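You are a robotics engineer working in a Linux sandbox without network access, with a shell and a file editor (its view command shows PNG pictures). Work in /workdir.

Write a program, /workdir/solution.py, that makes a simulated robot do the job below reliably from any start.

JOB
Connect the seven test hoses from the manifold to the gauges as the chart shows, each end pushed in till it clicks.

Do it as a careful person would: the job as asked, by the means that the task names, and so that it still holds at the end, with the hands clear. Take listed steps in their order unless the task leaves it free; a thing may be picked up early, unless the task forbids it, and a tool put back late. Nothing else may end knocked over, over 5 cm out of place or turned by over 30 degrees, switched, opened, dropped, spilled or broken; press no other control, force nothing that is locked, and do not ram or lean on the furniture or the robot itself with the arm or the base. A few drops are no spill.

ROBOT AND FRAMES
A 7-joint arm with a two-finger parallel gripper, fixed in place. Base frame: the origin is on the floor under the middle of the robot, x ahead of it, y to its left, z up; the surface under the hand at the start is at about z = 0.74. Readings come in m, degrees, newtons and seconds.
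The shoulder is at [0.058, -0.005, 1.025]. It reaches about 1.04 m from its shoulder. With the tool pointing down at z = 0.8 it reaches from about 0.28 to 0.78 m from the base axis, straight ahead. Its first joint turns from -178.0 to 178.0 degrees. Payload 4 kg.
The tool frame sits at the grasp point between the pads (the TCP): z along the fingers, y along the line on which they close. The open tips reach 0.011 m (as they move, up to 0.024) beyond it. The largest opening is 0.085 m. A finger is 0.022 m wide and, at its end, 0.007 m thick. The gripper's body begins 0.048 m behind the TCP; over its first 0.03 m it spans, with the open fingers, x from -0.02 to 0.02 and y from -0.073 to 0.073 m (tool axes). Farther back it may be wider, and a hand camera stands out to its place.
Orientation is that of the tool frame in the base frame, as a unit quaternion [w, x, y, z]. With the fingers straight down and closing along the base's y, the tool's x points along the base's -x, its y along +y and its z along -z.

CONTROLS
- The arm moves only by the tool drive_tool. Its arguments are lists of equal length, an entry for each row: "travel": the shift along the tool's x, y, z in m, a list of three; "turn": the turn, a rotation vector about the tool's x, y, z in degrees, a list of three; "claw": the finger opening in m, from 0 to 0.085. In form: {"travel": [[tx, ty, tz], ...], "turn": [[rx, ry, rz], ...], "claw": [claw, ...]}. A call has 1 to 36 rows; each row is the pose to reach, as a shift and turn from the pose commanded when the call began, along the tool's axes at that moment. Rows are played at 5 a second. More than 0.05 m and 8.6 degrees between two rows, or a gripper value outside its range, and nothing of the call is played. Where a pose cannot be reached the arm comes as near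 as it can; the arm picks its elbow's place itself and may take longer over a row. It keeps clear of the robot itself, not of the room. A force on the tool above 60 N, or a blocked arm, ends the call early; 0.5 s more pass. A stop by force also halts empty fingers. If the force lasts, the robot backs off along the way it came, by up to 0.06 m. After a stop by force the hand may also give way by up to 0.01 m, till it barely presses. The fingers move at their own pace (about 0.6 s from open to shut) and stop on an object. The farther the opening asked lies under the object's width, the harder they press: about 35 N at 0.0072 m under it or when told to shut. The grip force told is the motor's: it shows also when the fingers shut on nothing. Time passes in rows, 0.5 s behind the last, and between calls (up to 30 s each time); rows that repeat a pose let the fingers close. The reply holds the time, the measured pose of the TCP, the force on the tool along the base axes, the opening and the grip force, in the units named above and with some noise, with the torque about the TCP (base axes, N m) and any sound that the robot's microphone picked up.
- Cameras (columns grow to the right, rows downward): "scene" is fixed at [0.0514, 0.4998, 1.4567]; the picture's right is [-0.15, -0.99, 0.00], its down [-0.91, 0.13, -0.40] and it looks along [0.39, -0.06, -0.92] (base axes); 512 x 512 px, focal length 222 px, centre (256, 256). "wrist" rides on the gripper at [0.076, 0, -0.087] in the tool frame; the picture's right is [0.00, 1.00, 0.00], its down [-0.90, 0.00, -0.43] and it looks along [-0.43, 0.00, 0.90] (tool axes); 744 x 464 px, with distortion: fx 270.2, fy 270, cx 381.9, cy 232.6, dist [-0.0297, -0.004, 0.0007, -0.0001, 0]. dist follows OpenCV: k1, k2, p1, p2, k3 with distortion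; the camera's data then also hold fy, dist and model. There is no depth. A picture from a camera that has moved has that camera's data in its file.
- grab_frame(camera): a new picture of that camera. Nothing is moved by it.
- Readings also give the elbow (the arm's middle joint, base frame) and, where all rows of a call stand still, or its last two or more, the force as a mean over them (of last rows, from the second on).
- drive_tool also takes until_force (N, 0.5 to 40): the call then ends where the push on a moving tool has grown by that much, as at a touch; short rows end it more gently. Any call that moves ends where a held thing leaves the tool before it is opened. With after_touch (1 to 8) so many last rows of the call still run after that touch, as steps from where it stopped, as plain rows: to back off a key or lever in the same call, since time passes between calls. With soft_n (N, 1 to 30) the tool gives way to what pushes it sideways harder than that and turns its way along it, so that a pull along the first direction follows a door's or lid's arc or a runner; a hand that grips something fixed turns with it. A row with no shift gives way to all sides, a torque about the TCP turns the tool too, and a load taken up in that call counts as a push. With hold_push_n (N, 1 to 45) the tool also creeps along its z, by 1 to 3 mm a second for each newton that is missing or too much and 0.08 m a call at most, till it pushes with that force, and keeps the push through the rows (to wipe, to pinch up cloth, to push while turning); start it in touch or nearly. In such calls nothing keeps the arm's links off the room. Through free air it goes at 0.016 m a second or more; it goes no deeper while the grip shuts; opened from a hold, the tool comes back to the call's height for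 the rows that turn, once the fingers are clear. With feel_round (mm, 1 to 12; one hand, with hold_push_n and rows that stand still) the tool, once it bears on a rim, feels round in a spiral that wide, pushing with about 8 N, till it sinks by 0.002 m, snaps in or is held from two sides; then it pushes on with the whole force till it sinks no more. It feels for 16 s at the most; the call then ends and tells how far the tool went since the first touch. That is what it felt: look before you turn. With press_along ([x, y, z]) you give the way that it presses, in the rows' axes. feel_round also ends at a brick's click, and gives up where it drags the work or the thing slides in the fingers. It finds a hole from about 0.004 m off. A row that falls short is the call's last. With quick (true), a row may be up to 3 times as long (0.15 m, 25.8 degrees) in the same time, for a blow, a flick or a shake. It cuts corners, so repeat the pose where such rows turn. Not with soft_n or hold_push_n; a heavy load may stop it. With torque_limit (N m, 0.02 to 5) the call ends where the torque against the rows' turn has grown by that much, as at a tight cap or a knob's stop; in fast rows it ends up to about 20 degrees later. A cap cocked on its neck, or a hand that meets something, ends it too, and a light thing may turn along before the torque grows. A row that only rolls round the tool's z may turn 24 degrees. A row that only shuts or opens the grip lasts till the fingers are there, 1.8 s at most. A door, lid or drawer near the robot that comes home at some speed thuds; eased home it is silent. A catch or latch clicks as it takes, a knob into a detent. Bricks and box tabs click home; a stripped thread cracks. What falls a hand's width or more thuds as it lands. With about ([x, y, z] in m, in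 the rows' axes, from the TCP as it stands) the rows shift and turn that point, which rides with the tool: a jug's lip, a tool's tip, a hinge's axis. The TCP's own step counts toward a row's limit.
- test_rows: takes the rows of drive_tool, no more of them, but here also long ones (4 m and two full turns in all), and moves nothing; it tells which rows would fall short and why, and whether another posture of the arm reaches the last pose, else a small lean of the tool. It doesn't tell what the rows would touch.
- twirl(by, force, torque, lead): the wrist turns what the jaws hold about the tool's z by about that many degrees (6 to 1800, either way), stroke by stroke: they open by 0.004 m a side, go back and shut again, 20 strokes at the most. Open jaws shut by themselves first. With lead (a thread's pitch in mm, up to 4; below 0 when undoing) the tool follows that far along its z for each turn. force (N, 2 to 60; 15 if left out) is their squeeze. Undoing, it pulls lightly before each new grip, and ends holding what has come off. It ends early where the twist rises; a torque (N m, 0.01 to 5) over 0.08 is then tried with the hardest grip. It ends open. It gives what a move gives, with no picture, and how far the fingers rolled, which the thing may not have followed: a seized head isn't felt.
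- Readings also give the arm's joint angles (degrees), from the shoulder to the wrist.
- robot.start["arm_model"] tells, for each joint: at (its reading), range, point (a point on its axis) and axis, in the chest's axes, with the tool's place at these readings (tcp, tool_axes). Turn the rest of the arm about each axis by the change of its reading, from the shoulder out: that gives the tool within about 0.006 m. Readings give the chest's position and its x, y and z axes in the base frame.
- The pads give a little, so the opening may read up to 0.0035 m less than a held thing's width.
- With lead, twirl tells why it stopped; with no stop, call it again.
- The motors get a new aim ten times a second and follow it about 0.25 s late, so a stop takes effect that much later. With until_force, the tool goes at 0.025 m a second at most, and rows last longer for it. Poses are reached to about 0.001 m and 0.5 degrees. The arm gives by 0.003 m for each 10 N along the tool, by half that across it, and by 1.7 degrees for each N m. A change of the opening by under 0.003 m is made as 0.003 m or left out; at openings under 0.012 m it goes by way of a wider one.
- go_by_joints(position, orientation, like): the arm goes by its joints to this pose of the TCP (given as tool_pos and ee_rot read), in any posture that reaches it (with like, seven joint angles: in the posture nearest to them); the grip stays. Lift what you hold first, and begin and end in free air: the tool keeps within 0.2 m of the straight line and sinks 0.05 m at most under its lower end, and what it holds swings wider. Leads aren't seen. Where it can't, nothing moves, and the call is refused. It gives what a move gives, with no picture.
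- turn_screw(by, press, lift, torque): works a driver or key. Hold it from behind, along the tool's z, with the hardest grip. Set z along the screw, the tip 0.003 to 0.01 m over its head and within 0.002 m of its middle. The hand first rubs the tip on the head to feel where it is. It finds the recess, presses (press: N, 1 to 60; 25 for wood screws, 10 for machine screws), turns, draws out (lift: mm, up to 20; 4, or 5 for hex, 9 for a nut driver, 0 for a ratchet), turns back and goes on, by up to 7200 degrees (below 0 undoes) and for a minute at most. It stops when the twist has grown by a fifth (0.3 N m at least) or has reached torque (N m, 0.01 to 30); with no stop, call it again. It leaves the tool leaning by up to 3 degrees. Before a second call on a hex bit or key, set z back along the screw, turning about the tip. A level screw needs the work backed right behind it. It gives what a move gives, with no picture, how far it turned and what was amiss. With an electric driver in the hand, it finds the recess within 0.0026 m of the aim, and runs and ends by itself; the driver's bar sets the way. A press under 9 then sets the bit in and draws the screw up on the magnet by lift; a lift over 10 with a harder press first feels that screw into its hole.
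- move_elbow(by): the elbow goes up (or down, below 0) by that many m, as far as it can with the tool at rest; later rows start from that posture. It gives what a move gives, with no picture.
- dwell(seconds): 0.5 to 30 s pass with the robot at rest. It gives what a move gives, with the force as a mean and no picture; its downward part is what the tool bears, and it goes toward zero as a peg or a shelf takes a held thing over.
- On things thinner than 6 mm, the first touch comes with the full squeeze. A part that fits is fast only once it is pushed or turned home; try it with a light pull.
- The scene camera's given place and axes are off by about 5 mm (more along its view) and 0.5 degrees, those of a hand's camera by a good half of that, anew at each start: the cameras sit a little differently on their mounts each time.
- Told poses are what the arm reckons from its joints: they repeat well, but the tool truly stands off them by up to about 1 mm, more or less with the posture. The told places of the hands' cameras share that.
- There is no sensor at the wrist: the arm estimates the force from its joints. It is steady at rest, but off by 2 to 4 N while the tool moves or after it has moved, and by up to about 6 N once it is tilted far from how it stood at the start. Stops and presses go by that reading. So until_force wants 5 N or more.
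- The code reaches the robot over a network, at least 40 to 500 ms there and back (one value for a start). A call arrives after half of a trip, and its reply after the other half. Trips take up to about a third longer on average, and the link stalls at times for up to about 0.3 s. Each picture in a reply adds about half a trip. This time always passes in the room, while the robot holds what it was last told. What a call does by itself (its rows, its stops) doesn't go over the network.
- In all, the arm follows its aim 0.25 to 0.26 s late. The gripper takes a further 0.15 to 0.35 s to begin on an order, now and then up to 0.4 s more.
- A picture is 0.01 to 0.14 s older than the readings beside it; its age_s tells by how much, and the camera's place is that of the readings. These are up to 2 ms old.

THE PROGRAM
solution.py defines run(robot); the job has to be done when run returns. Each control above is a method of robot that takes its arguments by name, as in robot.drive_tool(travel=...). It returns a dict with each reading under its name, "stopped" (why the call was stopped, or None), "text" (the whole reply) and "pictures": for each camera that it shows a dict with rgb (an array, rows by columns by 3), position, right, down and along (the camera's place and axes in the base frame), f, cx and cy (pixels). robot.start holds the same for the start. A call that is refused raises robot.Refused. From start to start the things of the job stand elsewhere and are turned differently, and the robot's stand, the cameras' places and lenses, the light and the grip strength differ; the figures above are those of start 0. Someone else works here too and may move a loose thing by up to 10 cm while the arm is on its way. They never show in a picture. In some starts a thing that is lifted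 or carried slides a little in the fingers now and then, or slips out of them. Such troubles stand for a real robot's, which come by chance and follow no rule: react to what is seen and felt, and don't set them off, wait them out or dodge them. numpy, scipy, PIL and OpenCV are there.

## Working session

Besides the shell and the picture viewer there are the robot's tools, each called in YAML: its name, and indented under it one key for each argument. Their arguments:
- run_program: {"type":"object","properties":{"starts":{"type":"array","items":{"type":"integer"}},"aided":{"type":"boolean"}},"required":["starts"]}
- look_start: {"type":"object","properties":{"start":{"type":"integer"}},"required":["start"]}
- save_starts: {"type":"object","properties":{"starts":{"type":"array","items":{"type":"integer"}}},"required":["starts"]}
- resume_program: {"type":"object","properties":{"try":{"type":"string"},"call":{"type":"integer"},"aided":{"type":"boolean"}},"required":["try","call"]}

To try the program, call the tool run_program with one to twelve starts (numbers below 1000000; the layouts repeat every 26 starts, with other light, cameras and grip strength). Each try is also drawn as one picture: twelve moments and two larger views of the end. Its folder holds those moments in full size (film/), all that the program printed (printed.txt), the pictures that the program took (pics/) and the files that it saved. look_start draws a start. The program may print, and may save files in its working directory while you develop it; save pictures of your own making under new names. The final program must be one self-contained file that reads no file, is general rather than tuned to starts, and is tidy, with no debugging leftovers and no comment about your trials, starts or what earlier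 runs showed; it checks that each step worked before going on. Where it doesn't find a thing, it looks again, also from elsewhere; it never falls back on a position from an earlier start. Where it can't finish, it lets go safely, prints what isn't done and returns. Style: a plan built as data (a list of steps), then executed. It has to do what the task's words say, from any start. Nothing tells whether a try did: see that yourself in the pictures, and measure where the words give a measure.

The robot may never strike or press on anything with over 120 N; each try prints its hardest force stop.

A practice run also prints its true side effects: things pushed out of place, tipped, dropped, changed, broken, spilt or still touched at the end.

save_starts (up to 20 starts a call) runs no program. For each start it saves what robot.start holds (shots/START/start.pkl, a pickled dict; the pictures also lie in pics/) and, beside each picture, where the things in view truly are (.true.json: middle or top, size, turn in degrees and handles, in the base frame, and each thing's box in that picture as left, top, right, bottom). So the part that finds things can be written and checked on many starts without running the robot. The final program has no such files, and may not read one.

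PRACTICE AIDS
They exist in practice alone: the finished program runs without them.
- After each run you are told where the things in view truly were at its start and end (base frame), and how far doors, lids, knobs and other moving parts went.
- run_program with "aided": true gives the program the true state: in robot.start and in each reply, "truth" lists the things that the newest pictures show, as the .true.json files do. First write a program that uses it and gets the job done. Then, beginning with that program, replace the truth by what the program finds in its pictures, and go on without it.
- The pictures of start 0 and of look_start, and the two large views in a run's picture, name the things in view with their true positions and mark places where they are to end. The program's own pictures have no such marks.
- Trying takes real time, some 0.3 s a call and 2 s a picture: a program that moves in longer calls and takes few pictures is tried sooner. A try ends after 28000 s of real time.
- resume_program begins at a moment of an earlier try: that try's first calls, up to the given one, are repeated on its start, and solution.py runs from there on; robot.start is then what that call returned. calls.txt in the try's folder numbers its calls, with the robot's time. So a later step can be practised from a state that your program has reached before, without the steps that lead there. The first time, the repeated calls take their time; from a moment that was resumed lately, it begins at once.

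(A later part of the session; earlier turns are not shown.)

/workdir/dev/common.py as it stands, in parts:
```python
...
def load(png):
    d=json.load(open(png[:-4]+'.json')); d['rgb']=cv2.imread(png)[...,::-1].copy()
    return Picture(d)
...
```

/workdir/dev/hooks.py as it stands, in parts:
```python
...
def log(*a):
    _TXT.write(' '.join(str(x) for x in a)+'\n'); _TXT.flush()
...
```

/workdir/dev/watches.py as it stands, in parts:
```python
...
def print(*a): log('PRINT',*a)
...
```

```bash
cd /workdir; cat src/i_hands.py src/j_plugger.py
```

```text
# ---------------------------------------------------------------- handling hoses

# A handle is a plug, or a stretch of hose (score 0) at some length along it.
Choice = namedtuple("Choice", "cost handle grasp along")
# A stop is a place (bench frame) for the held handle, or for the tip that hangs from it.
Stop = namedtuple("Stop", "place hanging pause", defaults=(False, 0))
LANE = -0.08


def hose_needed(ferrule, plug):
    """The length of hose that joins an upright ferrule to a held plug without a sharp bend."""
    span = plug.centre - 0.055 * plug.way - (ferrule + 0.03 * UP)
    bends = np.arccos(np.clip([unit(span)[..., 2], dot(unit(span), plug.way)], -1, 1))
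    return np.linalg.norm(span, axis=-1) + 0.06 + 0.006 * (bends ** 2).sum(0)


class Handler:
    """Picks hoses up, carries them and lays them down."""

    def __init__(self, mover):
        self.arm, self.mover, self.random = mover.arm, mover, mover.random
        self.colour = self.held = self.along = None

    @property
    def room(self):
        return self.mover.room

    @property
    def bench(self):
        return self.room.bench

    def grasp_costs(self, poses, claw, hoses, floor=0.001):
        """What speaks against coming down to tool poses and shutting the fingers there."""
        cost = np.full(len(poses.p), np.inf)
        fits = (self.room.gaps(poses, claw, [])[0] > floor) & (self.mover.reach(poses) < 0.73) & (poses.R[:, 2, 2] < -0.3)
        if fits.any():
            poses = pick_out(poses, fits)
            stages = [(0, claw), (0, claw - 0.01), (0.012, claw), (0.03, claw), (0.06, claw)]
            solid, fingers, body = np.min([self.room.gaps(shifted(poses, rise * UP), opening, hoses)
                                           for rise, opening in stages], 0)
            strain = np.maximum(*(self.mover.postures(shifted(poses, rise * UP))[1] for rise in (0, 0.06)))
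            cost[fits] = (np.where(solid > floor, strain, np.inf) + 500 * over(0.004, fingers) + 80 * over(0.005, body)
                          + 3 * abs(poses.R[:, 2, 1]))
        return cost

    def best_grasp(self, colour, handle, tilts, rolls, depths, claws, flips):
        hoses = self.room.others(colour) + [without(self.room.hoses[colour], handle)]
        choices = []
        for claw in claws:
            grasps = Grasp(*combinations(np.radians(tilts), np.radians(rolls), depths, claw, flips))
            cost = (self.grasp_costs(grasp_pose(handle, grasps), claw, hoses, 0.001 * (handle.score > 0))
                    + 300 * over(0.006, grasps.depth) + 20 * (max(depths) - grasps.depth) + 60 * (claws[0] - claw)
                    + abs(grasps.tilt - np.radians(tilts[0])) * (6 if len(flips) == 1 else 0.5))
            k = cost.argmin()
            choices.append(Choice(cost[k], handle, Grasp(*(values[k] for values in grasps)), None))
        return min(choices, key=lambda choice: choice.cost)

    def cheapest(self, choices, chance):
        """The best of the choices; by chance another one gets its turn."""
        return min(choices, key=lambda choice: choice.cost + chance * self.random.random(),
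                   default=Choice(np.inf, None, None, None))

    def plugging_grasp(self, colour, chance):
        """The best grasp that leaves a plug's nose free and in the camera's view."""
        rolls = [0, -5, 5, *range(10, 351, 10)]
        return self.cheapest([self.best_grasp(colour, plug, (50, 46, 55), rolls, (0.004, 0.0058, 0.008, 0.01), (0.028, 0.023), [1])
                              for plug in self.room.hoses[colour].plugs], chance)

    def moving_grasp(self, colour, chance):
        """The best grasp of any kind: on a plug, or else on the hose itself."""
        hose, tilts = self.room.hoses[colour], (0, 20, -20, 40, -40)
        choices = [self.best_grasp(colour, plug, tilts, (0, -10, 10, -30, 30, -60, 60), (0.003, 0.006), (0.028, 0.023), [1, -1])
                   for plug in hose.plugs]
        if self.cheapest(choices, 0).cost > 2.5 or chance > 1:
            points, ways = hose.points.copy(), unit(np.gradient(hose.points, axis=0))
            points[:, 2] = np.maximum(points[:, 2], TABLE + 0.003)
            for k in range(20 if self.room.anchors(colour) else 3, len(points) - 4, 2):
                if hose.seen[k - 2:k + 3].min() > 0.3 and hose.seen[:k].mean() > 0.3:
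                    choice = self.best_grasp(colour, Plug(points[k], ways[k], 0), tilts, (0, -30, 30),
                                             (0.002, 0.006, 0.012), (0.028, 0.018), [1, -1])
                    along = HOSE_LENGTH * k / (len(points) - 1)
                    choices.append(choice._replace(cost=choice.cost + 1 + 12 * abs(along - 0.27), along=along))
        return self.cheapest(choices, chance)

    def pick(self, colour, choice, pictures):
        """Take a hose as chosen, after a last look at it, and lift it a little."""
        arm, (_, handle, grasp, along) = self.arm, choice
        self.mover.travel(shifted(grasp_pose(handle, grasp), 0.06 * UP))
        picture = arm.look()
        arm.aim = picture.tool
        if along is None:
            handle = fit_plug(pictures + [picture], colour, handle, 0.5, 300)
            in_view = picture.shows(picture.project(handle.centre + np.outer([-0.03, 0, 0.02], handle.way))).all()
            if in_view and fit_plug([picture], colour, handle, 0.15).score < 0.55 * handle.score:
                raise Setback(f"the {colour} plug is no longer where it was")
        pose = grasp_pose(handle, grasp)
        pose = shifted(pose, over(0.001, self.room.gaps(stacked([pose]), grasp.claw, [])[0][0]) * UP)
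        arm.move(shifted(pose, 0.02 * UP), claw=grasp.claw)
        if arm.lower(0.02 if along is None else 0.022, 8, 0.004) and arm.pose.p[2] > pose.p[2] + 0.003:
            raise Setback("the fingers came down on something")
        held = in_tool(handle, arm.pose)
        arm.move(claw=0, rest=1)
        if not (0.0125 < arm.opening < 0.0195 if along is None else 0.0015 < arm.opening < 0.006):
            raise Setback(f"the fingers did not get hold of the {colour} hose")
        self.colour, self.held, self.along = colour, held, along
        arm.move(shifted(arm.aim, 0.04 * UP))

    def hanging_tip(self, axes):
        """Where the far tip of a lifted hose hangs, from the TCP."""
        centre, way = axes @ self.held.centre, axes @ self.held.way
        if self.along is not None:
            return centre + 0.02 * way * [1, 1, 0] - self.tail() * UP
        under = unit(axes[..., 2] - way * dot(axes[..., 2], way)[:, None])
        back = 0.055 + 0.035 * np.minimum(np.linalg.norm(way[:, :2], axis=1, keepdims=True), 0.7)
        return centre + back * unit((under - way) * [1, 1, 0]) - (0.348 + 0.06 * way[:, 2:]) * UP

    def tail(self):
        """How much hose hangs from the fingers when they lift it."""
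        if self.along is None:
            return HOSE_LENGTH
        return 0.02 + max(HOSE_LENGTH - self.along, 0 if self.room.anchors(self.colour) else self.along)

    def stop_poses(self, stop, axes, count=70):
        """Poses for a stop with the hand turned about as given, their postures and what speaks against them."""
        room, random, place = self.room, self.random, self.bench.world(stop.place)
        size = np.linspace(0, 1, count)[:, None]
        axes = Rotation.from_rotvec(0.5 * size * random.normal(0, 1, (count, 3))).as_matrix() @ axes
        stray = size * random.normal(0, 0.05, (count, 1)) * self.mover.inward(place) * (stop.place[2] > 0.02 and not stop.pause)
        poses = Pose(place + stray - (self.hanging_tip(axes) if stop.hanging else axes @ self.held.centre), axes)
        taut = 0
        for port in room.anchors(self.colour):
            lead, root = (self.along or HOSE_LENGTH + 0.02) - 0.03, room.ferrule(port)
            span = poses.p + axes @ self.held.centre - root
            poses = shifted(poses, -over(np.linalg.norm(span, axis=1, keepdims=True), lead - 0.015) * unit(span))
            taut = 60 * over(hose_needed(root, in_base(self.held, poses)), lead - 0.035)
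        q, strain = self.mover.postures(poses)
        solid, *soft = room.gaps(poses, self.arm.opening, room.others(self.colour))
        return poses, q, (strain + taut + 30 * np.linalg.norm(stray, axis=1) + 60 * over(0.02, np.min(soft, 0))
                          + 6 * over(axes[:, 2, 2], -0.55) + np.where(solid < 0.008, np.inf, 0))

    def carry(self, stops, goal=None):
        """Go by way of the stops to a pose, turning the hand on the way as arm and hose allow."""
        arm = self.arm
        layers = [(stacked([goal]), *self.mover.postures(stacked([goal])))] if goal else []
        last = layers[0][1][0] if goal else arm.posture
        shares = np.minimum(np.linspace(0, 1, len(stops) + 1)[1:, None] * len(stops) / max(len(stops) - 2, 1), 1)
        turns = arm.joints.forward(arm.posture + shares * (last - arm.posture))[1]
        layers = [self.stop_poses(stop, axes) for stop, axes in zip(stops, turns)] + layers
        totals, before, ways = np.zeros(1), arm.posture[None], [[]]
        for (_, q, cost), stop in zip(layers, [Stop(None), *stops]):
            steps = totals + np.square(q[:, None] - before) @ [1, 1, 1, 1, 1, 2, 0.5] * (1 + 3 * stop.pause)
            totals, before = steps.min(1) + cost, q
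            ways = [ways[parent] + [k] for k, parent in enumerate(steps.argmin(1))]
        if not np.isfinite(totals.min()):
            raise Setback("there is no way to carry a hose")
        for (poses, q, _), k, stop in zip(layers, ways[totals.argmin()], [*stops, Stop(None)]):
            arm.swing(pick_out(poses, k), q[k])
            if stop.pause:
                arm.wait(stop.pause)
            if arm.opening < 0.001:
                raise Setback("a hose slipped out of the fingers")

    def place_of(self, pose):
        return self.bench.local(in_base(self.held, pose).centre)

    def landing_stops(self, landing):
        """Stops that lift the hose till it hangs, lead it around the fixtures and set its far tip on a spot."""
        x, y, z = self.place_of(self.arm.pose)
        stops = [Stop([x, y, max(z, 0.6 * self.tail())])]
        corners = [[np.sign(x) * max(abs(x), 0.25) if y > -0.05 else x, max(y, LANE)], landing[:2]]
        if corners[0][0] * landing[0] < 0.21 * abs(corners[0][0]):
            corners[1:1] = [[np.clip(u, -0.24, 0.24), LANE] for u, v in corners if v > -0.05]
        path = [np.array(corners[0])]
        for corner in corners[1:]:
            path += list(np.linspace(path[-1], corner, int(np.linalg.norm(corner - path[-1]) / 0.18) + 2)[1:])
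        stops += [Stop([*point, 0.035], True) for point in path[:-1]]
        return stops + [Stop([*landing[:2], 0.025], True, 2.5), Stop([*landing[:2], -0.02], True)]

    def arching_stops(self, port, end):
        """Stops that lead the held end of a hose seated in a port between a place and the space above that port."""
        root = self.bench.local(self.bench.ports[port])
        if abs(end[0]) < 0.19 and end[1] > -0.03:
            return [Stop([*end[:2], 0.2]), Stop([*(0.35 * root + 0.65 * end)[:2], 0.275]), Stop([root[0], -0.02, 0.295])]
        return [Stop([(0.2 * root + 0.8 * end)[0], end[1] if end[1] > 0 else min(end[1], LANE), 0.16]),
                Stop([(0.6 * root + 0.4 * end)[0], min(end[1], -0.06) if end[1] < 0 else 0, 0.26])]

    def carry_to(self, goal, landing=None):
        """Carry the held handle to a pose. The far end of a loose hose is left at the landing (bench frame)."""
        here, there = self.place_of(self.arm.pose), self.place_of(goal)
        for port in self.room.anchors(self.colour):
            return self.carry(self.arching_stops(port, here) + self.arching_stops(port, there)[::-1], goal)
        middle = 0.6 * there + 0.4 * landing
        self.carry(self.landing_stops(landing) + [Stop([*middle[:2], 0.4 * self.tail() + 0.6 * there[2]])], goal)

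    def landings(self, port):
        """Spots (bench frame) where the free plug of a hose seated in a port may be left, and their costs."""
        bench, room = self.bench, self.room
        radius, angle = combinations([0.16, 0.19, 0.215], np.radians(np.arange(0, 360, 6.0)))
        ways = heading(angle)
        spots = bench.ports[port] + radius[:, None] * ways + (0.009 - PORT_HEIGHT) * UP
        x, y, _ = bench.local(spots).T
        fits = (y > TABLE_EDGE + 0.065) & (y < 0.03) & ((abs(x) > 0.23) | (y < -0.065))
        spots, ways, radius, y = spots[fits], ways[fits], radius[fits], y[fits]
        hoses = room.others(self.colour)
        cost = 60 * over(0.05, hose_gap(spots, hoses)) + 20 * abs(radius - 0.19) + 40 * over(-0.07, y)
        for skew in (-25, 0, 25):
            plugs = Plug(spots, unit(ways @ turn(UP, skew).T - 0.2 * UP), 1)
            poses = grasp_pose(plugs, Grasp(np.radians(50), 0, 0.0058, 0.028, 1))
            cost += np.minimum(self.grasp_costs(poses, 0.028, hoses), 4) / 3
        return bench.local(spots), cost

    def resting_place(self, soon):
        """A pose in which to lay the held handle down so that its plug can be taken well, and the hose's far end."""
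        bench, room, anchors = self.bench, self.room, self.room.anchors(self.colour)
        x, y, angle = combinations(np.arange(-0.4, 0.41, 0.04), np.arange(-0.1, 0.2, 0.03), np.radians(np.arange(0, 360, 15)))
        plugs = Plug(bench.world(np.c_[x, y, np.full(len(x), 0.0075)]), heading(angle + bench.yaw - np.pi / 2), 1)
        length = 0.08 if anchors else 0.8 * self.tail()
        lines = plugs.centre[:, None] + np.linspace(0.02, -length, 12)[:, None] * plugs.way[:, None]
        local = bench.local(lines)
        cost = 60 * over(0.05, hose_gap(lines, room.others(self.colour))).mean(1) + 20 * over(-0.07, local[..., 1]).max(1)
        cost += 2 * np.linalg.norm(plugs.centre - self.arm.pose.p, axis=1) + (0 if soon else 15 * over(0.06, local[..., 1]).mean(1))
        cost[(room.solid_gap(lines + 0.03 * UP).min(1) < 0.032) | (local[..., 1].min(1) < TABLE_EDGE + 0.06)
             | (abs(local[..., 0]).max(1) > 0.46) | ((abs(local[..., 0]) < 0.21) & (local[..., 1] > -0.06)).any(1)] = np.inf
        for port in anchors:
            span = (plugs.centre - bench.ports[port]) * [1, 1, 0]
            cost += 30 * abs(np.linalg.norm(span, axis=1) - 0.22) + 10 * (1 - dot(unit(span), plugs.way))
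        order = np.argsort(cost)[:150]
        plugs = Plug(plugs.centre[order], plugs.way[order], 1)
        poses = holding(self.held, tip_of(plugs) + 0.004 * UP, plugs.way, UP)
        taking = grasp_pose(plugs, Grasp(np.radians(50), 0, 0.0058, 0.028, 1))
        cost = (cost[order] + self.grasp_costs(poses, 0.028, room.others(self.colour))
                + soon * self.grasp_costs(taking, 0.028, room.others(self.colour)).clip(0, 20))
        k = cost.argmin()
        if not np.isfinite(cost[k]):
            raise Setback("there is no place to lay a hose down")
        return pick_out(poses, k), lines[order[k], -1]

    def lay_down(self, soon):
        """Lay the held hose down in a free place, to be plugged in soon or later."""
        arm, bench, colour, anchors = self.arm, self.bench, self.colour, self.room.anchors(self.colour)
        if anchors and self.along is not None:
            spots, cost = self.landings(anchors[0])
            spot, root = spots[(cost + self.random.random(len(cost))).argmin()], bench.local(bench.ports[anchors[0]])
            rest = spot + 0.7 * self.tail() * unit((root - spot) * [1, 1, 0]) + 0.5 * self.tail() * UP
            self.carry(self.landing_stops(spot) + [Stop([*rest[:2], max(rest[2], 0.12 * (rest[1] > -0.06))])])
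            self.room.hoses[colour] = trailing(self.room.ferrule(anchors[0]), bench.world(spot))
        else:
            pose, end = self.resting_place(soon)
            self.carry_to(shifted(pose, 0.04 * UP), bench.local(end))
            arm.lower(0.043, 6, 0.005)
            plug = in_base(self.held, pose)
            hose = trailing(self.room.ferrule(anchors[0]), plug.centre) if anchors else guessed(np.linspace(end, plug.centre, 40))
            self.room.hoses[colour] = hose
        self.let_go()
        arm.move(shifted(arm.aim, 0.06 * UP))

    def give_up(self):
        """Open the fingers on a hose that cannot be laid down, and note where it is to be looked for."""
        room, below = self.room, self.arm.pose.p * [1, 1, 0] + TABLE * UP
        for port in room.anchors(self.colour)[:1]:
            room.hoses[self.colour] = trailing(room.ferrule(port), below)
        if not room.anchors(self.colour):
            room.hoses[self.colour] = guessed(below + 0.07 * heading(np.linspace(0, 2 * np.pi, 40)))
        self.let_go()

    def let_go(self, claw=READY):
        self.arm.move(claw=claw, rest=1)
        self.colour = self.held = self.along = None


# ---------------------------------------------------------------- plugging in

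class Plugger(Handler):
    """Brings held plugs into ports and pushes them home."""

    def lean_costs(self, port, leans):
        """What speaks against the hand leaning these ways at a port."""
        top, hoses = self.bench.ports[port], self.room.others(self.colour)
        cost, gaps = np.zeros(len(leans)), []
        for held, depth in ((self.held, 0.007), (self.held, -0.05), (pushing_grip(), 0.012)):
            poses = holding(held, top - depth * UP, -UP, leans)
            cost = np.maximum(cost, self.mover.postures(poses)[1])
            gaps.append(self.room.gaps(poses, 0.02, hoses))
        solid, fingers, body = np.min(gaps, 0)
        return cost + 600 * over(0.004, solid) + 200 * over(0.005, fingers) + 70 * over(0.02, body)

    def bring(self, port):
        """Carry the held plug to above a port. Gives the way the hand leans, and where the other end was left."""
        bench, top = self.bench, self.bench.ports[port]
        leans = heading(bench.yaw + np.radians(np.arange(80, 281, 10)))
        cost, landing = self.lean_costs(port, leans), None
        if not self.room.anchors(self.colour):
            spots, costs = self.landings(port)
            toward = unit((bench.world(spots) - top) * [1, 1, 0])
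            costs += 1.5 * np.linalg.norm(spots - self.place_of(self.arm.pose), axis=1)
            costs = costs[:, None] + 2.5 * over(toward @ leans.T, -0.5)
            k = (costs + cost).min(1).argmin()
            cost, landing = cost + costs[k] - costs[k].min(), spots[k]
        if cost.min() > 15:
            raise Setback(f"the hand has no room at port {PORTS[port]}")
        lean = leans[cost.argmin()]
        self.carry_to(holding(self.held, top + 0.05 * UP, -UP, lean), landing)
        return lean, landing

    def line_up(self, port, lean, height):
        """Hold the plug upright over a port, by what the camera shows of it in the fingers."""
        arm = self.arm
        picture = arm.look()
        self.held = fit_held([picture], self.held, HEXAGON)
        if arm.opening < 0.0125 or self.held.score < 0.4:
            raise Setback("the plug is no longer held well")
        arm.aim = picture.tool
        arm.move(holding(self.held, self.bench.ports[port] + height * UP, -UP, lean), step=0.01, degrees=4, rest=1)

    def depth(self, port, held):
        return (self.bench.ports[port] - tip_of(in_base(held, self.arm.pose)))[2]

    def enter(self, port, lean):
        """Feel for the hole with the plug's tip, always at the likeliest spot that is left."""
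        arm, top = self.arm, self.bench.ports[port]
        arm.move(holding(self.held, top + 0.012 * UP, -UP, lean), step=0.015)
        self.line_up(port, lean, 0.005)
        step, side = 0.00025, np.cross(UP, lean)
        spots = lattice(np.zeros(3), lean, side, 0.007, 0.004, step)
        for spread in (1.0, 1.4, 2.0, 2.5):
            self.line_up(port, lean, 0.003)
            belief = np.exp(-0.5 * ((spots @ lean / 0.0016) ** 2 + (spots @ side / 0.0005) ** 2) / spread ** 2)
            for _ in range(round(4 * spread)):
                spot = spots.reshape(-1, 3)[ndimage.gaussian_filter(belief, 0.0006 / step).argmax()]
                arm.move(holding(self.held, top + spot + 0.003 * UP, -UP, lean), rest=1)
                arm.lower(0.009, 5, 0.0012)
                if 0.0008 < self.depth(port, self.held) < 0.003:
                    arm.lower(0.004, 8, 0.001)
                if self.depth(port, self.held) > 0.0028:
                    way = self.held.way - arm.aim.R.T @ spot / (0.025 - HEXAGON)
                    self.held = Plug(self.held.centre + HEXAGON * (self.held.way - unit(way)), unit(way), self.held.score)
                    return
                belief *= 1 - 0.9 * np.exp(-0.5 * (np.linalg.norm(spots - spot, axis=-1) / 0.0008) ** 4)
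                arm.move(shifted(arm.aim, (0.003 + self.depth(port, self.held)) * UP))
            arm.move(shifted(arm.aim, 0.002 * UP), rest=1)
        raise Setback(f"the plug did not find port {PORTS[port]}")

    def push(self, port, held, lean, force, offsets, enough=1.0):
        """Press a plug down its port while the hand is kept over it, at one offset after another, till it clicks."""
        arm, clicks = self.arm, self.arm.clicks
        line = holding(held, self.bench.ports[port] - self.depth(port, held) * UP, -UP, lean)
        arm.move(line, degrees=2, rest=2)
        unloaded, sunk, drift, offsets = arm.force[2], 0.0, np.zeros(3), list(offsets)
        for _ in range(10 + 3 * len(offsets)):
            load = arm.force[2] - unloaded
            if arm.clicks > clicks or self.depth(port, held) > enough:
                break
            astray = (line.p + offsets[0] - arm.pose.p) * [1, 1, 0]
            if load > force - 2 and np.linalg.norm(astray) < 0.0008:
                offsets.pop(0)
                if not offsets:
                    break
                astray = (line.p + offsets[0] - arm.pose.p) * [1, 1, 0]
            deeper = np.clip((force - load) / 2000, -0.002, 0.004)
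            drift = (drift + 0.8 * astray) * (1 + deeper / sunk * 0.5 if sunk > 0.005 else 1)
            sunk += deeper
            arm.move(shifted(line, drift - sunk * UP), step=0.003, rest=2)
        arm.move(shifted(line, (arm.pose.p - line.p) * UP), step=0.008)
        return arm.clicks > clicks

    def seat(self, port, lean):
        """Push a plug in as far as it goes easily, then take it by the ferrule and push on its shoulder."""
        arm, top, grip = self.arm, self.bench.ports[port], pushing_grip()
        side = np.cross(UP, lean)
        if self.push(port, self.held, lean, 11, [np.zeros(3)], 0.0075):
            return
        depth = min(self.depth(port, self.held), 0.007)
        if depth < 0.004:
            raise Setback(f"the plug sticks at the mouth of port {PORTS[port]}")
        offsets = [0.001 * (a * lean + b * side) for a, b in
                   ((0, 0), (1.5, 0), (-1.5, 0), (0, 1.3), (0, -1.3), (3, 0), (-3, 0), (4.5, 0), (-4.5, 0))]
        for force in (25, 32):
            arm.move(claw=0.022, rest=1)
            arm.move(holding(grip, top - depth * UP, -UP, lean), step=0.01)
            arm.move(claw=0, rest=1)
            self.held = grip
            if not 0.006 < arm.opening < 0.0125:
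                raise Setback(f"the plug did not stay in port {PORTS[port]}")
            if self.push(port, grip, lean, force, offsets):
                return
        raise Setback(f"the plug did not click in port {PORTS[port]}")

    def leave(self, lean):
        """Let go of a seated plug and draw the hand back from it."""
        self.let_go(0.022)
        ways = stacked([shifted(self.arm.aim, back * lean + rise * UP) for back, rise in ((0.05, 0.05), (0.035, 0.05), (0.02, 0.05), (0, 0.05))])
        self.arm.move(pick_out(ways, (self.mover.postures(ways)[1] + np.arange(4)).argmin()))
        self.arm.move(claw=READY)

    def plug_in(self, port):
        room, colour = self.room, self.colour
        lean, landing = self.bring(port)
        self.enter(port, lean)
        self.seat(port, lean)
        room.seated[port] = colour
        start = room.ferrule(room.anchors(colour)[0])
        room.hoses[colour] = arch(start, room.ferrule(port)) if landing is None else trailing(start, self.bench.world(landing))
        self.leave(lean)
```

```bash
cd /workdir; cat src/k_job.py dev/hooks.py dev/watches.py dev/full.py dev/x4.py dev/x5.py mk.sh lg.sh
```

```text
# ---------------------------------------------------------------- the job

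Step = namedtuple("Step", "title action tries")


def gauge_orders():
    """All orders of the hoses in which the gauges that are connected always stand in one unbroken run."""
    colours = sorted(CHART, key=lambda colour: ENDS[colour][1])
    orders = []
    for sides in product((0, -1), repeat=len(colours) - 1):
        rest = list(colours)
        orders.append(([rest.pop(side) for side in sides] + rest)[::-1])
    return orders


class Job:
    def __init__(self, robot):
        self.arm = Arm(robot)
        self.mover = Mover(self.arm)
        self.finder = Finder(self.mover)
        self.hand = Plugger(self.mover)
        self.setbacks = 0

    @property
    def room(self):
        return self.mover.room

    def shift(self, colour, pictures, soon):
        """Move a hose to a place where it can be taken well. Tells whether it could be got hold of."""
        choice = self.hand.moving_grasp(colour, self.setbacks)
        if choice.cost > 4 + 2 * self.setbacks:
            return False
        self.hand.pick(colour, choice, pictures)
        self.hand.lay_down(soon)
        return True

    def clear_way(self, colour):
        """Lay aside the hoses that hinder this one."""
        for other in self.room.hindering(colour) if not self.room.anchors(colour) else []:
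            pictures = self.finder.locate(other)
            if other in self.room.hindering(colour) and not self.shift(other, pictures, False):
                raise Setback(f"the {other} hose cannot be taken")

    def connect(self, colour, port):
        """Take a free plug of a hose and push it home in a port."""
        for shifts in range(3):
            if port in self.room.seated:
                return
            pictures = self.finder.locate(colour)
            choice = self.hand.plugging_grasp(colour, self.setbacks)
            if choice.cost < 3 + 2 * shifts or not self.shift(colour, pictures, True):
                if not np.isfinite(choice.cost):
                    break
                self.hand.pick(colour, choice, pictures)
                return self.hand.plug_in(port)
        raise Setback(f"no plug of the {colour} hose can be taken")

    def recover(self):
        """Get the hand free and into the open after a setback."""
        arm, hand = self.arm, self.hand
        for action in ("lay down", "open", "rise"):
            try:
                if action == "lay down" and hand.held and arm.opening > 0.001 and arm.claw == 0:
                    arm.move(shifted(arm.pose, 0.03 * UP))
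                    hand.lay_down(True)
                elif action == "open":
                    hand.give_up() if hand.held else hand.let_go()
                elif action == "rise":
                    arm.move(shifted(arm.aim, over(TABLE + 0.13, arm.aim.p[2]) * UP))
            except Setback:
                continue

    def preparation(self):
        return [Step("find the bench", self.finder.find_bench, 3),
                Step("find the hoses", partial(self.finder.survey, CHART), 2)]

    def connections(self):
        """The steps for all hoses, in the order that needs the fewest of them laid aside."""
        hindering = {colour: self.room.hindering(colour) for colour in CHART}
        order = min(gauge_orders(), key=lambda order: len(
            {other for k, colour in enumerate(order) for other in hindering[colour] if other in order[k:]}))
        steps = []
        for colour in order:
            steps.append(Step(f"clear the way for the {colour} hose", partial(self.clear_way, colour), 2))
            steps += [Step(f"plug the {colour} hose into {PORTS[port]}", partial(self.connect, colour, port), 5)
                      for port in ENDS[colour]]
        return steps

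    def perform(self, step):
        """Try a step till it has worked. Tells whether it has."""
        for self.setbacks in range(step.tries):
            try:
                step.action()
                return True
            except Setback as setback:
                print(f"{step.title}: {setback}")
                self.recover()
        return False


def run(robot):
    job = Job(robot)
    for step in job.preparation():
        if not job.perform(step):
            print(f"Not done: could not {step.title}.")
            return
    for step in job.connections():
        if not job.perform(step):
            print(f"Not done: could not {step.title}.")




# ---- development hooks (not part of the final program)
import pickle as _pk, time as _tm, traceback as _tb
np.set_printoptions(suppress=True,linewidth=170,precision=4)
LOG=[]; _TXT=open('log.txt','w'); CALLS=[0]; JOB=[None]; STEP=[0]
def log(*a):
    _TXT.write(' '.join(str(x) for x in a)+'\n'); _TXT.flush()
def plain(x):
    if isinstance(x,Picture): return ('pic',getattr(x,'index',None))
    if isinstance(x,Bench): return ('bench',x.origin[0],x.origin[1],x.yaw)
    if isinstance(x,(tuple,list)): return [plain(y) for y in x]
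    if isinstance(x,dict): return {k:plain(v) for k,v in x.items()}
    if isinstance(x,np.ndarray): return x.copy()
    return x if x is None or isinstance(x,(int,float,str,set,np.generic)) else str(type(x))
def rec(kind,**k):
    LOG.append(dict(kind=kind,call=CALLS[0],**plain(k)))
def dump(): _pk.dump(LOG,open('log.pkl','wb'))
class Counted:
    def __init__(s,r): s._r=r; s.start=r.start; s.Refused=r.Refused; s.truth=None; s.time=0
    def __getattr__(s,n):
        f=getattr(s._r,n)
        def g(**k):
            CALLS[0]+=1
            try: r=f(**k)
            except s._r.Refused as e:
                log(CALLS[0],n,'REFUSED',str(e)[:300]); raise
            if r.get('truth'): s.truth=r['truth']
            if 'joint angles' in r:
                s.time=r['time']
                extra=[l for l in r['text'].splitlines() if l.startswith('heard') or 'reach' in l or 'short' in l]
                like=('like',[int(a) for a in k['like']]) if 'like' in k and np.abs(np.array(k['like'])-r['joint angles']).max()>12 else ''
                odd=(r['stopped'] and 'until_force' not in k) or extra
                log(('!' if odd else '')+str(CALLS[0]),n[:5],r['time'],len(k.get('travel',[])),'q',[int(a) for a in r['joint angles']],LL(np.array(r['tool_pos'])),'F',r.get('mean force',r['wrist_force']),'o',r['opening'],r['grip_force'],r['stopped'] or '',extra or '',like)
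                LOG.append(dict(kind='move',call=CALLS[0],n=n,time=r['time'],q=r['joint angles'],pose=tuple(read_pose(r)),F=r.get('mean force',r['wrist_force']),o=r['opening'],truth=[(t['name'],t['centre'],t.get('tilt')) for t in r.get('truth') or [] if 'hose' in t['name']]))
            return r
        return g
def LB(p): return '(%.0f %.0f %.0f)'%tuple(np.array(p)*1000)
def LL(p):
    j=JOB[0]
    return '(%.1f %.1f %.1f)'%tuple(j.mover.room.bench.local(p)*1000) if j and j.mover.room else str(p)
def PL(pl):
    b=JOB[0].mover.room.bench; w=pl.way@b.axes
    return '%s az%.0f el%.0f s%.2f'%(LL(pl.centre),np.degrees(np.arctan2(w[1],w[0])),np.degrees(np.arcsin(w[2])),pl.score)
def HH(h): return '%s pitch %.1f yaw %.1f %.2f'%((h.centre*1000).round(1),np.degrees(np.arctan2(h.way[0],h.way[2])),np.degrees(h.way[1]),h.score)
def TT(colour,near=None,r=0.08):
    j=JOB[0]; near=j.arm.pose.p if near is None else near
    T=[t for t in (j.arm.robot.truth or []) if t['name']==f'{colour} hose plug']
    return ' '.join('T%s tilt %s'%(LL(np.array(t['centre'])),t.get('tilt')) for t in T if np.linalg.norm(t['centre']-near)<r)
_look=Arm.look
def _look2(self,camera='wrist'):
    p=_look(self,camera); p.index=CALLS[0]
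    rec('pic',index=p.index,camera=camera,tool=p.tool,opening=self.opening,mount=self.mount.copy(),balance=self.balance.copy(),truth=getattr(self.robot,'truth',None),pose=self.pose)
    log(CALLS[0],'PIC',camera)
    return p
Arm.look=_look2
def state(j):
    a=j.arm; room=j.mover.room
    return dict(step=STEP[0],mount=a.mount,balance=a.balance,eyes=np.array(a.eyes),eye=a.eye,aim=a.aim,claw=a.claw,clicks=a.clicks,
      reply={k:v for k,v in a.reply.items() if k not in('pictures','truth')},bench=room and room.bench,hoses=room and room.hoses,seated=room and room.seated,colour=j.hand.colour,held=j.hand.held,along=j.hand.along,
      extra={k:v for k,v in vars(j).items() if isinstance(v,(int,float,list,dict,set,str))})
def un_hose(h): return Hose(h[0],h[1],[Plug(*p) for p in h[2]])
def restore(j,s):
    a=j.arm; a.mount,a.balance,a.eyes,a.eye,a.aim,a.claw,a.clicks=s['mount'],s['balance'],list(s['eyes']),Pose(*s['eye']),Pose(*s['aim']),s['claw'],s['clicks']
    a.reply=s['reply']; room=j.mover.room=Room(Bench(*s['bench'][1:]))
    room.hoses={c:un_hose(h) for c,h in s['hoses'].items()}; room.seated=dict(s['seated'])
    j.hand.along=s.get('along'); j.hand.colour=s['colour']; j.hand.held=s['held'] and Plug(*s['held']); vars(j).update(s['extra'])
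def watch(name,owner=None,say=None,keep=False,before=None):
    f=getattr(owner,name) if owner else globals()[name]
    def g(*a,**k):
        b=a[1:] if owner else a
        if keep: rec('state',at=name,args=b,state=state(JOB[0]))
        if before: log('>',CALLS[0],name,before(*a,**k))
        t=_tm.process_time()
        try: r=f(*a,**k)
        except Setback as e:
            log('<',CALLS[0],name,'SETBACK',e); raise
        t=_tm.process_time()-t
        rec(name,args=b,kw=k,result=r,cpu=t)
        if say: log('<',CALLS[0],name,'%.1fs'%t,say(r,*a,**k))
        return r
    setattr(owner,name,g) if owner else globals().__setitem__(name,g)
def GG(c): return 'none' if c.handle is None else 'cost %.1f %s tilt %.0f roll %.0f depth %.1f claw %.0f flip %d'%(c.cost,PL(c.handle),np.degrees(c.grasp.tilt),np.degrees(c.grasp.roll),c.grasp.depth*1000,c.grasp.claw*1000,c.grasp.flip)
def HO(h): return 'none' if not h else 'r%.2f '%(rating(h) if h.seen is not None else 0)+' | '.join(PL(p) for p in h.plugs)
def AZ(v):
    w=v@JOB[0].mover.room.bench.axes; return '%.0f'%np.degrees(np.arctan2(w[1],w[0]))
watch('find_hose'); watch('calibrate',say=lambda r,*a:str(r[1]*1000)); watch('follow_hose'); watch('free_ends',Finder,lambda r,s,P,c,p:' || '.join('%.2f sn%.2f %s'%(end_rating(h,s.room.ferrule(p)),h.seen.mean(),' '.join(PL(q) for q in h.plugs)) for h in r))
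watch('fit_held',say=lambda r,*a:HH(r)+' from '+HH(a[1])+' '+TT(JOB[0].hand.colour)+' M'+LL(in_base(r,a[0][0].tool).centre))
watch('survey',Finder,lambda r,*a:''.join('\n     %s %s'%(c,HO(h)) for c,h in r.items()))
watch('locate',Finder,lambda r,s,c:'%s %d pics %s %s'%(c,len(r),HO(s.room.hoses[c]),TT(c,r=9)),keep=True)
watch('plugging_grasp',Handler,lambda r,*a:GG(r),keep=True); watch('moving_grasp',Handler,lambda r,*a:GG(r))
watch('pick',Handler,lambda r,s,*a:'o %.4f '%s.arm.opening+HH(s.held),keep=True)
watch('resting_place',Handler,lambda r,s,*a:PL(in_base(s.held,r[0]))+' end '+LL(r[1]),keep=True)
watch('bring',Plugger,lambda r,s,*a:'lean '+AZ(r[0])+(' land '+LB(r[1]) if r[1] is not None else ''),keep=True)
watch('enter',Plugger,lambda r,s,p,l:'depth %.1f '%(s.depth(p,s.held)*1000)+TT(s.colour),keep=True)
watch('push',Plugger,lambda r,s,p,h,*a:'%s depth %.1f '%(r,s.depth(p,h)*1000)+TT(s.colour))
watch('carry',Handler,before=lambda s,stops,*a:' '.join(LB(t.place)+'h'*t.hanging for t in stops)); watch('connections',Job,lambda r,s:str({c:s.room.hindering(c) for c in CHART if s.room.hindering(c)})+' '+' '.join(t.title.split()[-2] for t in r[::3]))
watch('seat',Plugger,keep=True); watch('leave',Plugger,keep=True); watch('recover',Job,lambda *a:'',keep=True)
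_perform=Job.perform
def _perform2(self,step):
    rec('state',at='step',args=[step.title],state=state(self)); dump()
    log('=====',CALLS[0],'t=%.0f'%self.arm.robot.time,step.title)
    ok=_perform(self,step); STEP[0]+=1
    if not ok: log('===== FAILED',step.title)
    return ok
Job.perform=_perform2
_init=Job.__init__
def _init2(self,robot):
    _init(self,robot); JOB[0]=self
Job.__init__=_init2
def print(*a): log('PRINT',*a)
def revive(robot,name,call,at=None):
    import glob,builtins
    d=sorted(glob.glob(f'/workdir/runs/{name}*'))[-1]; start=int(d.split('start')[-1])
    L=_pk.load(open(d+'/log.pkl','rb')); s=[e for e in L if e['kind']=='state' and e['call']==call and at in(None,e['at'])][0]
    st,sight=[e for e in L if e['kind']=='origin'][0]['data']
    c=Counted(robot); c.start=st
    j=Job.__new__(Job); mv=Arm.move; lk=Arm.look
    Arm.move=lambda *a,**k:None
    def fake_look(self,*a):
        p=Picture(st['pictures']['wrist']); p.tool=read_pose(st); p.hide_fingers(READY); return p
    Arm.look=fake_look; j.__init__(c); Arm.move=mv; Arm.look=lk
    restore(j,s['state']); CALLS[0]=call; STEP[0]=s['state']['step']; c.time=s['state']['reply']['time']
    LOG.append(dict(kind='origin',call=call,data=(st,None)))
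    return j,s
def guarded(f):
    import builtins
    try: f()
    except Exception:
        log(_tb.format_exc()); builtins.print('EXC',_tb.format_exc().splitlines()[-1])
    finally:
        j=JOB[0]
        if j and j.mover.room: rec('state',at='end',args=[],state=state(j)); builtins.print('seated',len(j.mover.room.seated),'t',j.arm.robot.time,'calls',CALLS[0])
        dump()
def origin(robot):
    st={k:v for k,v in robot.start.items() if k!='truth'}; st['pictures']={'wrist':st['pictures']['wrist']}
    LOG.append(dict(kind='origin',call=0,data=(st,None)))
class Enough(Exception): pass
_p3=Job.perform
def _perform3(self,step):
    if STEP[0]>=globals().get('LIMIT',99) or self.arm.robot.time>globals().get('TMAX',9999): raise Enough()
    ok=_p3(self,step)
    if not ok and globals().get('STOP',0): raise Enough()
    return ok
Job.perform=_perform3
_run=run
def run(robot):
    origin(robot)
    def go():
        try: _run(Counted(robot))
        except Enough: pass
    guarded(go)
def run(robot):
    def go():
        j,s=revive(robot,'022_start0',37,'plugging_grasp')
        a,h,b=j.arm,j.hand,j.room.bench
        ch=h.plugging_grasp('white',0)
        h.pick('white',ch,[])
        def show(tag):
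            a.look('scene'); a.move(rest=8); a.move(rest=1)
            T=[t for t in a.robot.truth if t['name'].startswith('white')]
            rec('hang',tag=tag,pose=a.pose,held=h.held,truth=T)
            log('HANG',tag,PL(in_base(h.held,a.pose)),[(t['name'][6:],LL(np.array(t['centre'])),t.get('tilt')) for t in T])
        pl=in_base(h.held,a.pose); w=unit(pl.way*[1,1,0])
        def at(p,el):
            e=np.radians(el); return holding(h.held,b.world(p),np.cos(e)*w-np.sin(e)*UP,np.sin(e)*w+np.cos(e)*UP)
        a.move(at((0.22,-0.08,0.25),0),step=0.03)
        for el in (20,40,60,75,90):
            a.move(at((0.22,-0.08,0.335-0.0005*el),el),step=0.02,degrees=4); show('el%d'%el)
            h.held=fit_held([a.look()],h.held,HEXAGON)
        for z in (0.25,0.2,0.15,0.11,0.075):
            a.move(at((0.22,-0.08,z),90),step=0.02); show('down%g'%z)
    guarded(go)
def run(robot):
    def go():
        j,s=revive(robot,'022_start14',43,'bring')
        j.arm.look('scene')
        note=Arm._note
        def n2(self,reply):
            note(self,reply)
            log('   free',[(t['name'][6:9],LL(np.array(t['centre'])),t.get('tilt')) for t in self.robot.truth if t['name'].startswith('white')])
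        Arm._note=n2
        sw=Arm.swing
        def s2(self,*a): sw(self,*a); self.look('scene')
        Arm.swing=s2
        j.hand.plug_in(4); j.arm.look('scene')
    guarded(go)
#!/bin/bash
cd /workdir; if [ -z "$1" ]; then cat src/*.py > solution.py; else (cat src/*.py dev/hooks.py dev/watches.py; echo "$2"; cat dev/$1.py) > solution.py; fi; python3 -m py_compile solution.py
#!/bin/bash
# lg.sh RUN from to [width] [all]
d=/workdir/runs/$1; [ -d $d ] || d=$(ls -d /workdir/runs/$1*|tail -1)
f="PIC|^[0-9]+ (drive|go_by|dwell)"; [ -n "$5" ] && f="PIC"
awk -v a=${2:-0} -v b=${3:-99999} '{s=$0; sub(/^[^0-9]*/,"",s); if ($0!~/^PRINT|^  |FAILED/) n=s+0; if(n>=a&&n<=b) print}' $d/log.txt | grep -vE "$f" | cut -c1-${4:-190}
```

```bash
cd /workdir; ls runs | tail -12; for d in runs/027_start*; do echo $d; python3 - <<EOF
import pickle,os,glob
L=pickle.load(open('$d/log.pkl','rb'))
import collections
c=collections.Counter()
for e in L:
    if 'cpu' in e: c[e['kind']]+=e['cpu']
print({k:round(v) for k,v in c.items()})
mv=[e for e in L if e['kind']=='move']
t=collections.Counter(); n=collections.Counter()
for a,b in zip(mv,mv[1:]): t[b['n']]+=b['time']-a['time']; n[b['n']]+=1
print({k:(n[k],round(v)) for k,v in t.items()}, 'pics',len([e for e in L if e['kind']=='pic']), 'T',mv[-1]['time'])
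fs=sorted(glob.glob('$d/pics/*.png'),key=os.path.getmtime)
import time
print(len(fs),[time.strftime('%H:%M:%S',time.gmtime(os.path.getmtime(f))) for f in (fs[0],fs[len(fs)//2],fs[-1])], time.strftime('%H:%M:%S',time.gmtime(os.path.getmtime('$d/log.txt'))))
EOF
done; ls runs/027_start0; head -5 runs/027_start0/calls.txt
```

```text
024_start0
025_start14
026_start0
026_start12
026_start14
026_start2
026_start20
027_start0
027_start12
027_start14
027_start2
027_start20
runs/027_start0
{'calibrate': 1, 'find_hose': 57, 'follow_hose': 39, 'survey': 32, 'connections': 0, 'locate': 56, 'plugging_grasp': 1, 'pick': 5, 'carry': 3, 'bring': 3, 'fit_held': 7, 'enter': 8, 'push': 0, 'seat': 1, 'leave': 0, 'free_ends': 18, 'moving_grasp': 11, 'recover': 0, 'resting_place': 1}
{'go_by_joints': (239, 919), 'drive_tool': (543, 860), 'dwell': (12, 40)} pics 122 T 1820.3
124 ['00:00:00', '00:00:00', '00:00:00'] 01:57:31
runs/027_start12
{'calibrate': 1, 'find_hose': 60, 'follow_hose': 40, 'survey': 30, 'connections': 0, 'locate': 59, 'plugging_grasp': 1, 'moving_grasp': 2, 'recover': 0, 'pick': 5, 'resting_place': 2, 'carry': 3, 'bring': 2, 'fit_held': 5, 'enter': 5, 'push': 0, 'seat': 0, 'leave': 0, 'free_ends': 19}
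{'go_by_joints': (212, 801), 'drive_tool': (449, 723), 'dwell': (7, 23)} pics 102 T 1548.5
104 ['00:00:00', '00:00:00', '00:00:00'] 01:47:09
runs/027_start14
{'calibrate': 1, 'find_hose': 46, 'follow_hose': 50, 'survey': 31, 'connections': 0, 'locate': 96, 'plugging_grasp': 1, 'pick': 4, 'carry': 3, 'bring': 3, 'fit_held': 7, 'enter': 4, 'push': 0, 'seat': 0, 'leave': 0, 'free_ends': 66, 'recover': 1, 'moving_grasp': 6, 'resting_place': 1}
{'go_by_joints': (266, 962), 'drive_tool': (529, 671), 'dwell': (14, 43)} pics 142 T 1676.9
144 ['00:00:00', '00:00:00', '00:00:00'] 01:59:03
runs/027_start2
{'calibrate': 1, 'find_hose': 57, 'follow_hose': 41, 'survey': 31, 'connections': 0, 'locate': 62, 'plugging_grasp': 2, 'pick': 5, 'carry': 3, 'bring': 3, 'fit_held': 6, 'enter': 6, 'push': 0, 'seat': 0, 'leave': 0, 'free_ends': 26, 'moving_grasp': 10, 'resting_place': 2, 'recover': 1}
{'go_by_joints': (214, 946), 'drive_tool': (480, 833), 'dwell': (11, 38)} pics 114 T 1818.7
116 ['00:00:00', '00:00:00', '00:00:00'] 02:04:41
runs/027_start20
{'calibrate': 1, 'find_hose': 47, 'follow_hose': 28, 'survey': 28, 'connections': 0, 'locate': 35, 'plugging_grasp': 2, 'pick': 5, 'carry': 3, 'bring': 4, 'fit_held': 9, 'enter': 7, 'push': 0, 'seat': 0, 'leave': 0, 'free_ends': 8, 'moving_grasp': 0, 'resting_place': 2, 'recover': 2}
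{'go_by_joints': (193, 624), 'drive_tool': (655, 842), 'dwell': (14, 43)} pics 97 T 1510.4
99 ['00:00:00', '00:00:00', '00:00:00'] 02:02:35
calls.txt
film
film.png
log.pkl
log.txt
pics
printed.txt
solution.py
1 1.3 s drive_tool
2 1.6 s grab_frame
3 2.1 s grab_frame
4 11.7 s go_by_joints
5 12.0 s grab_frame
```

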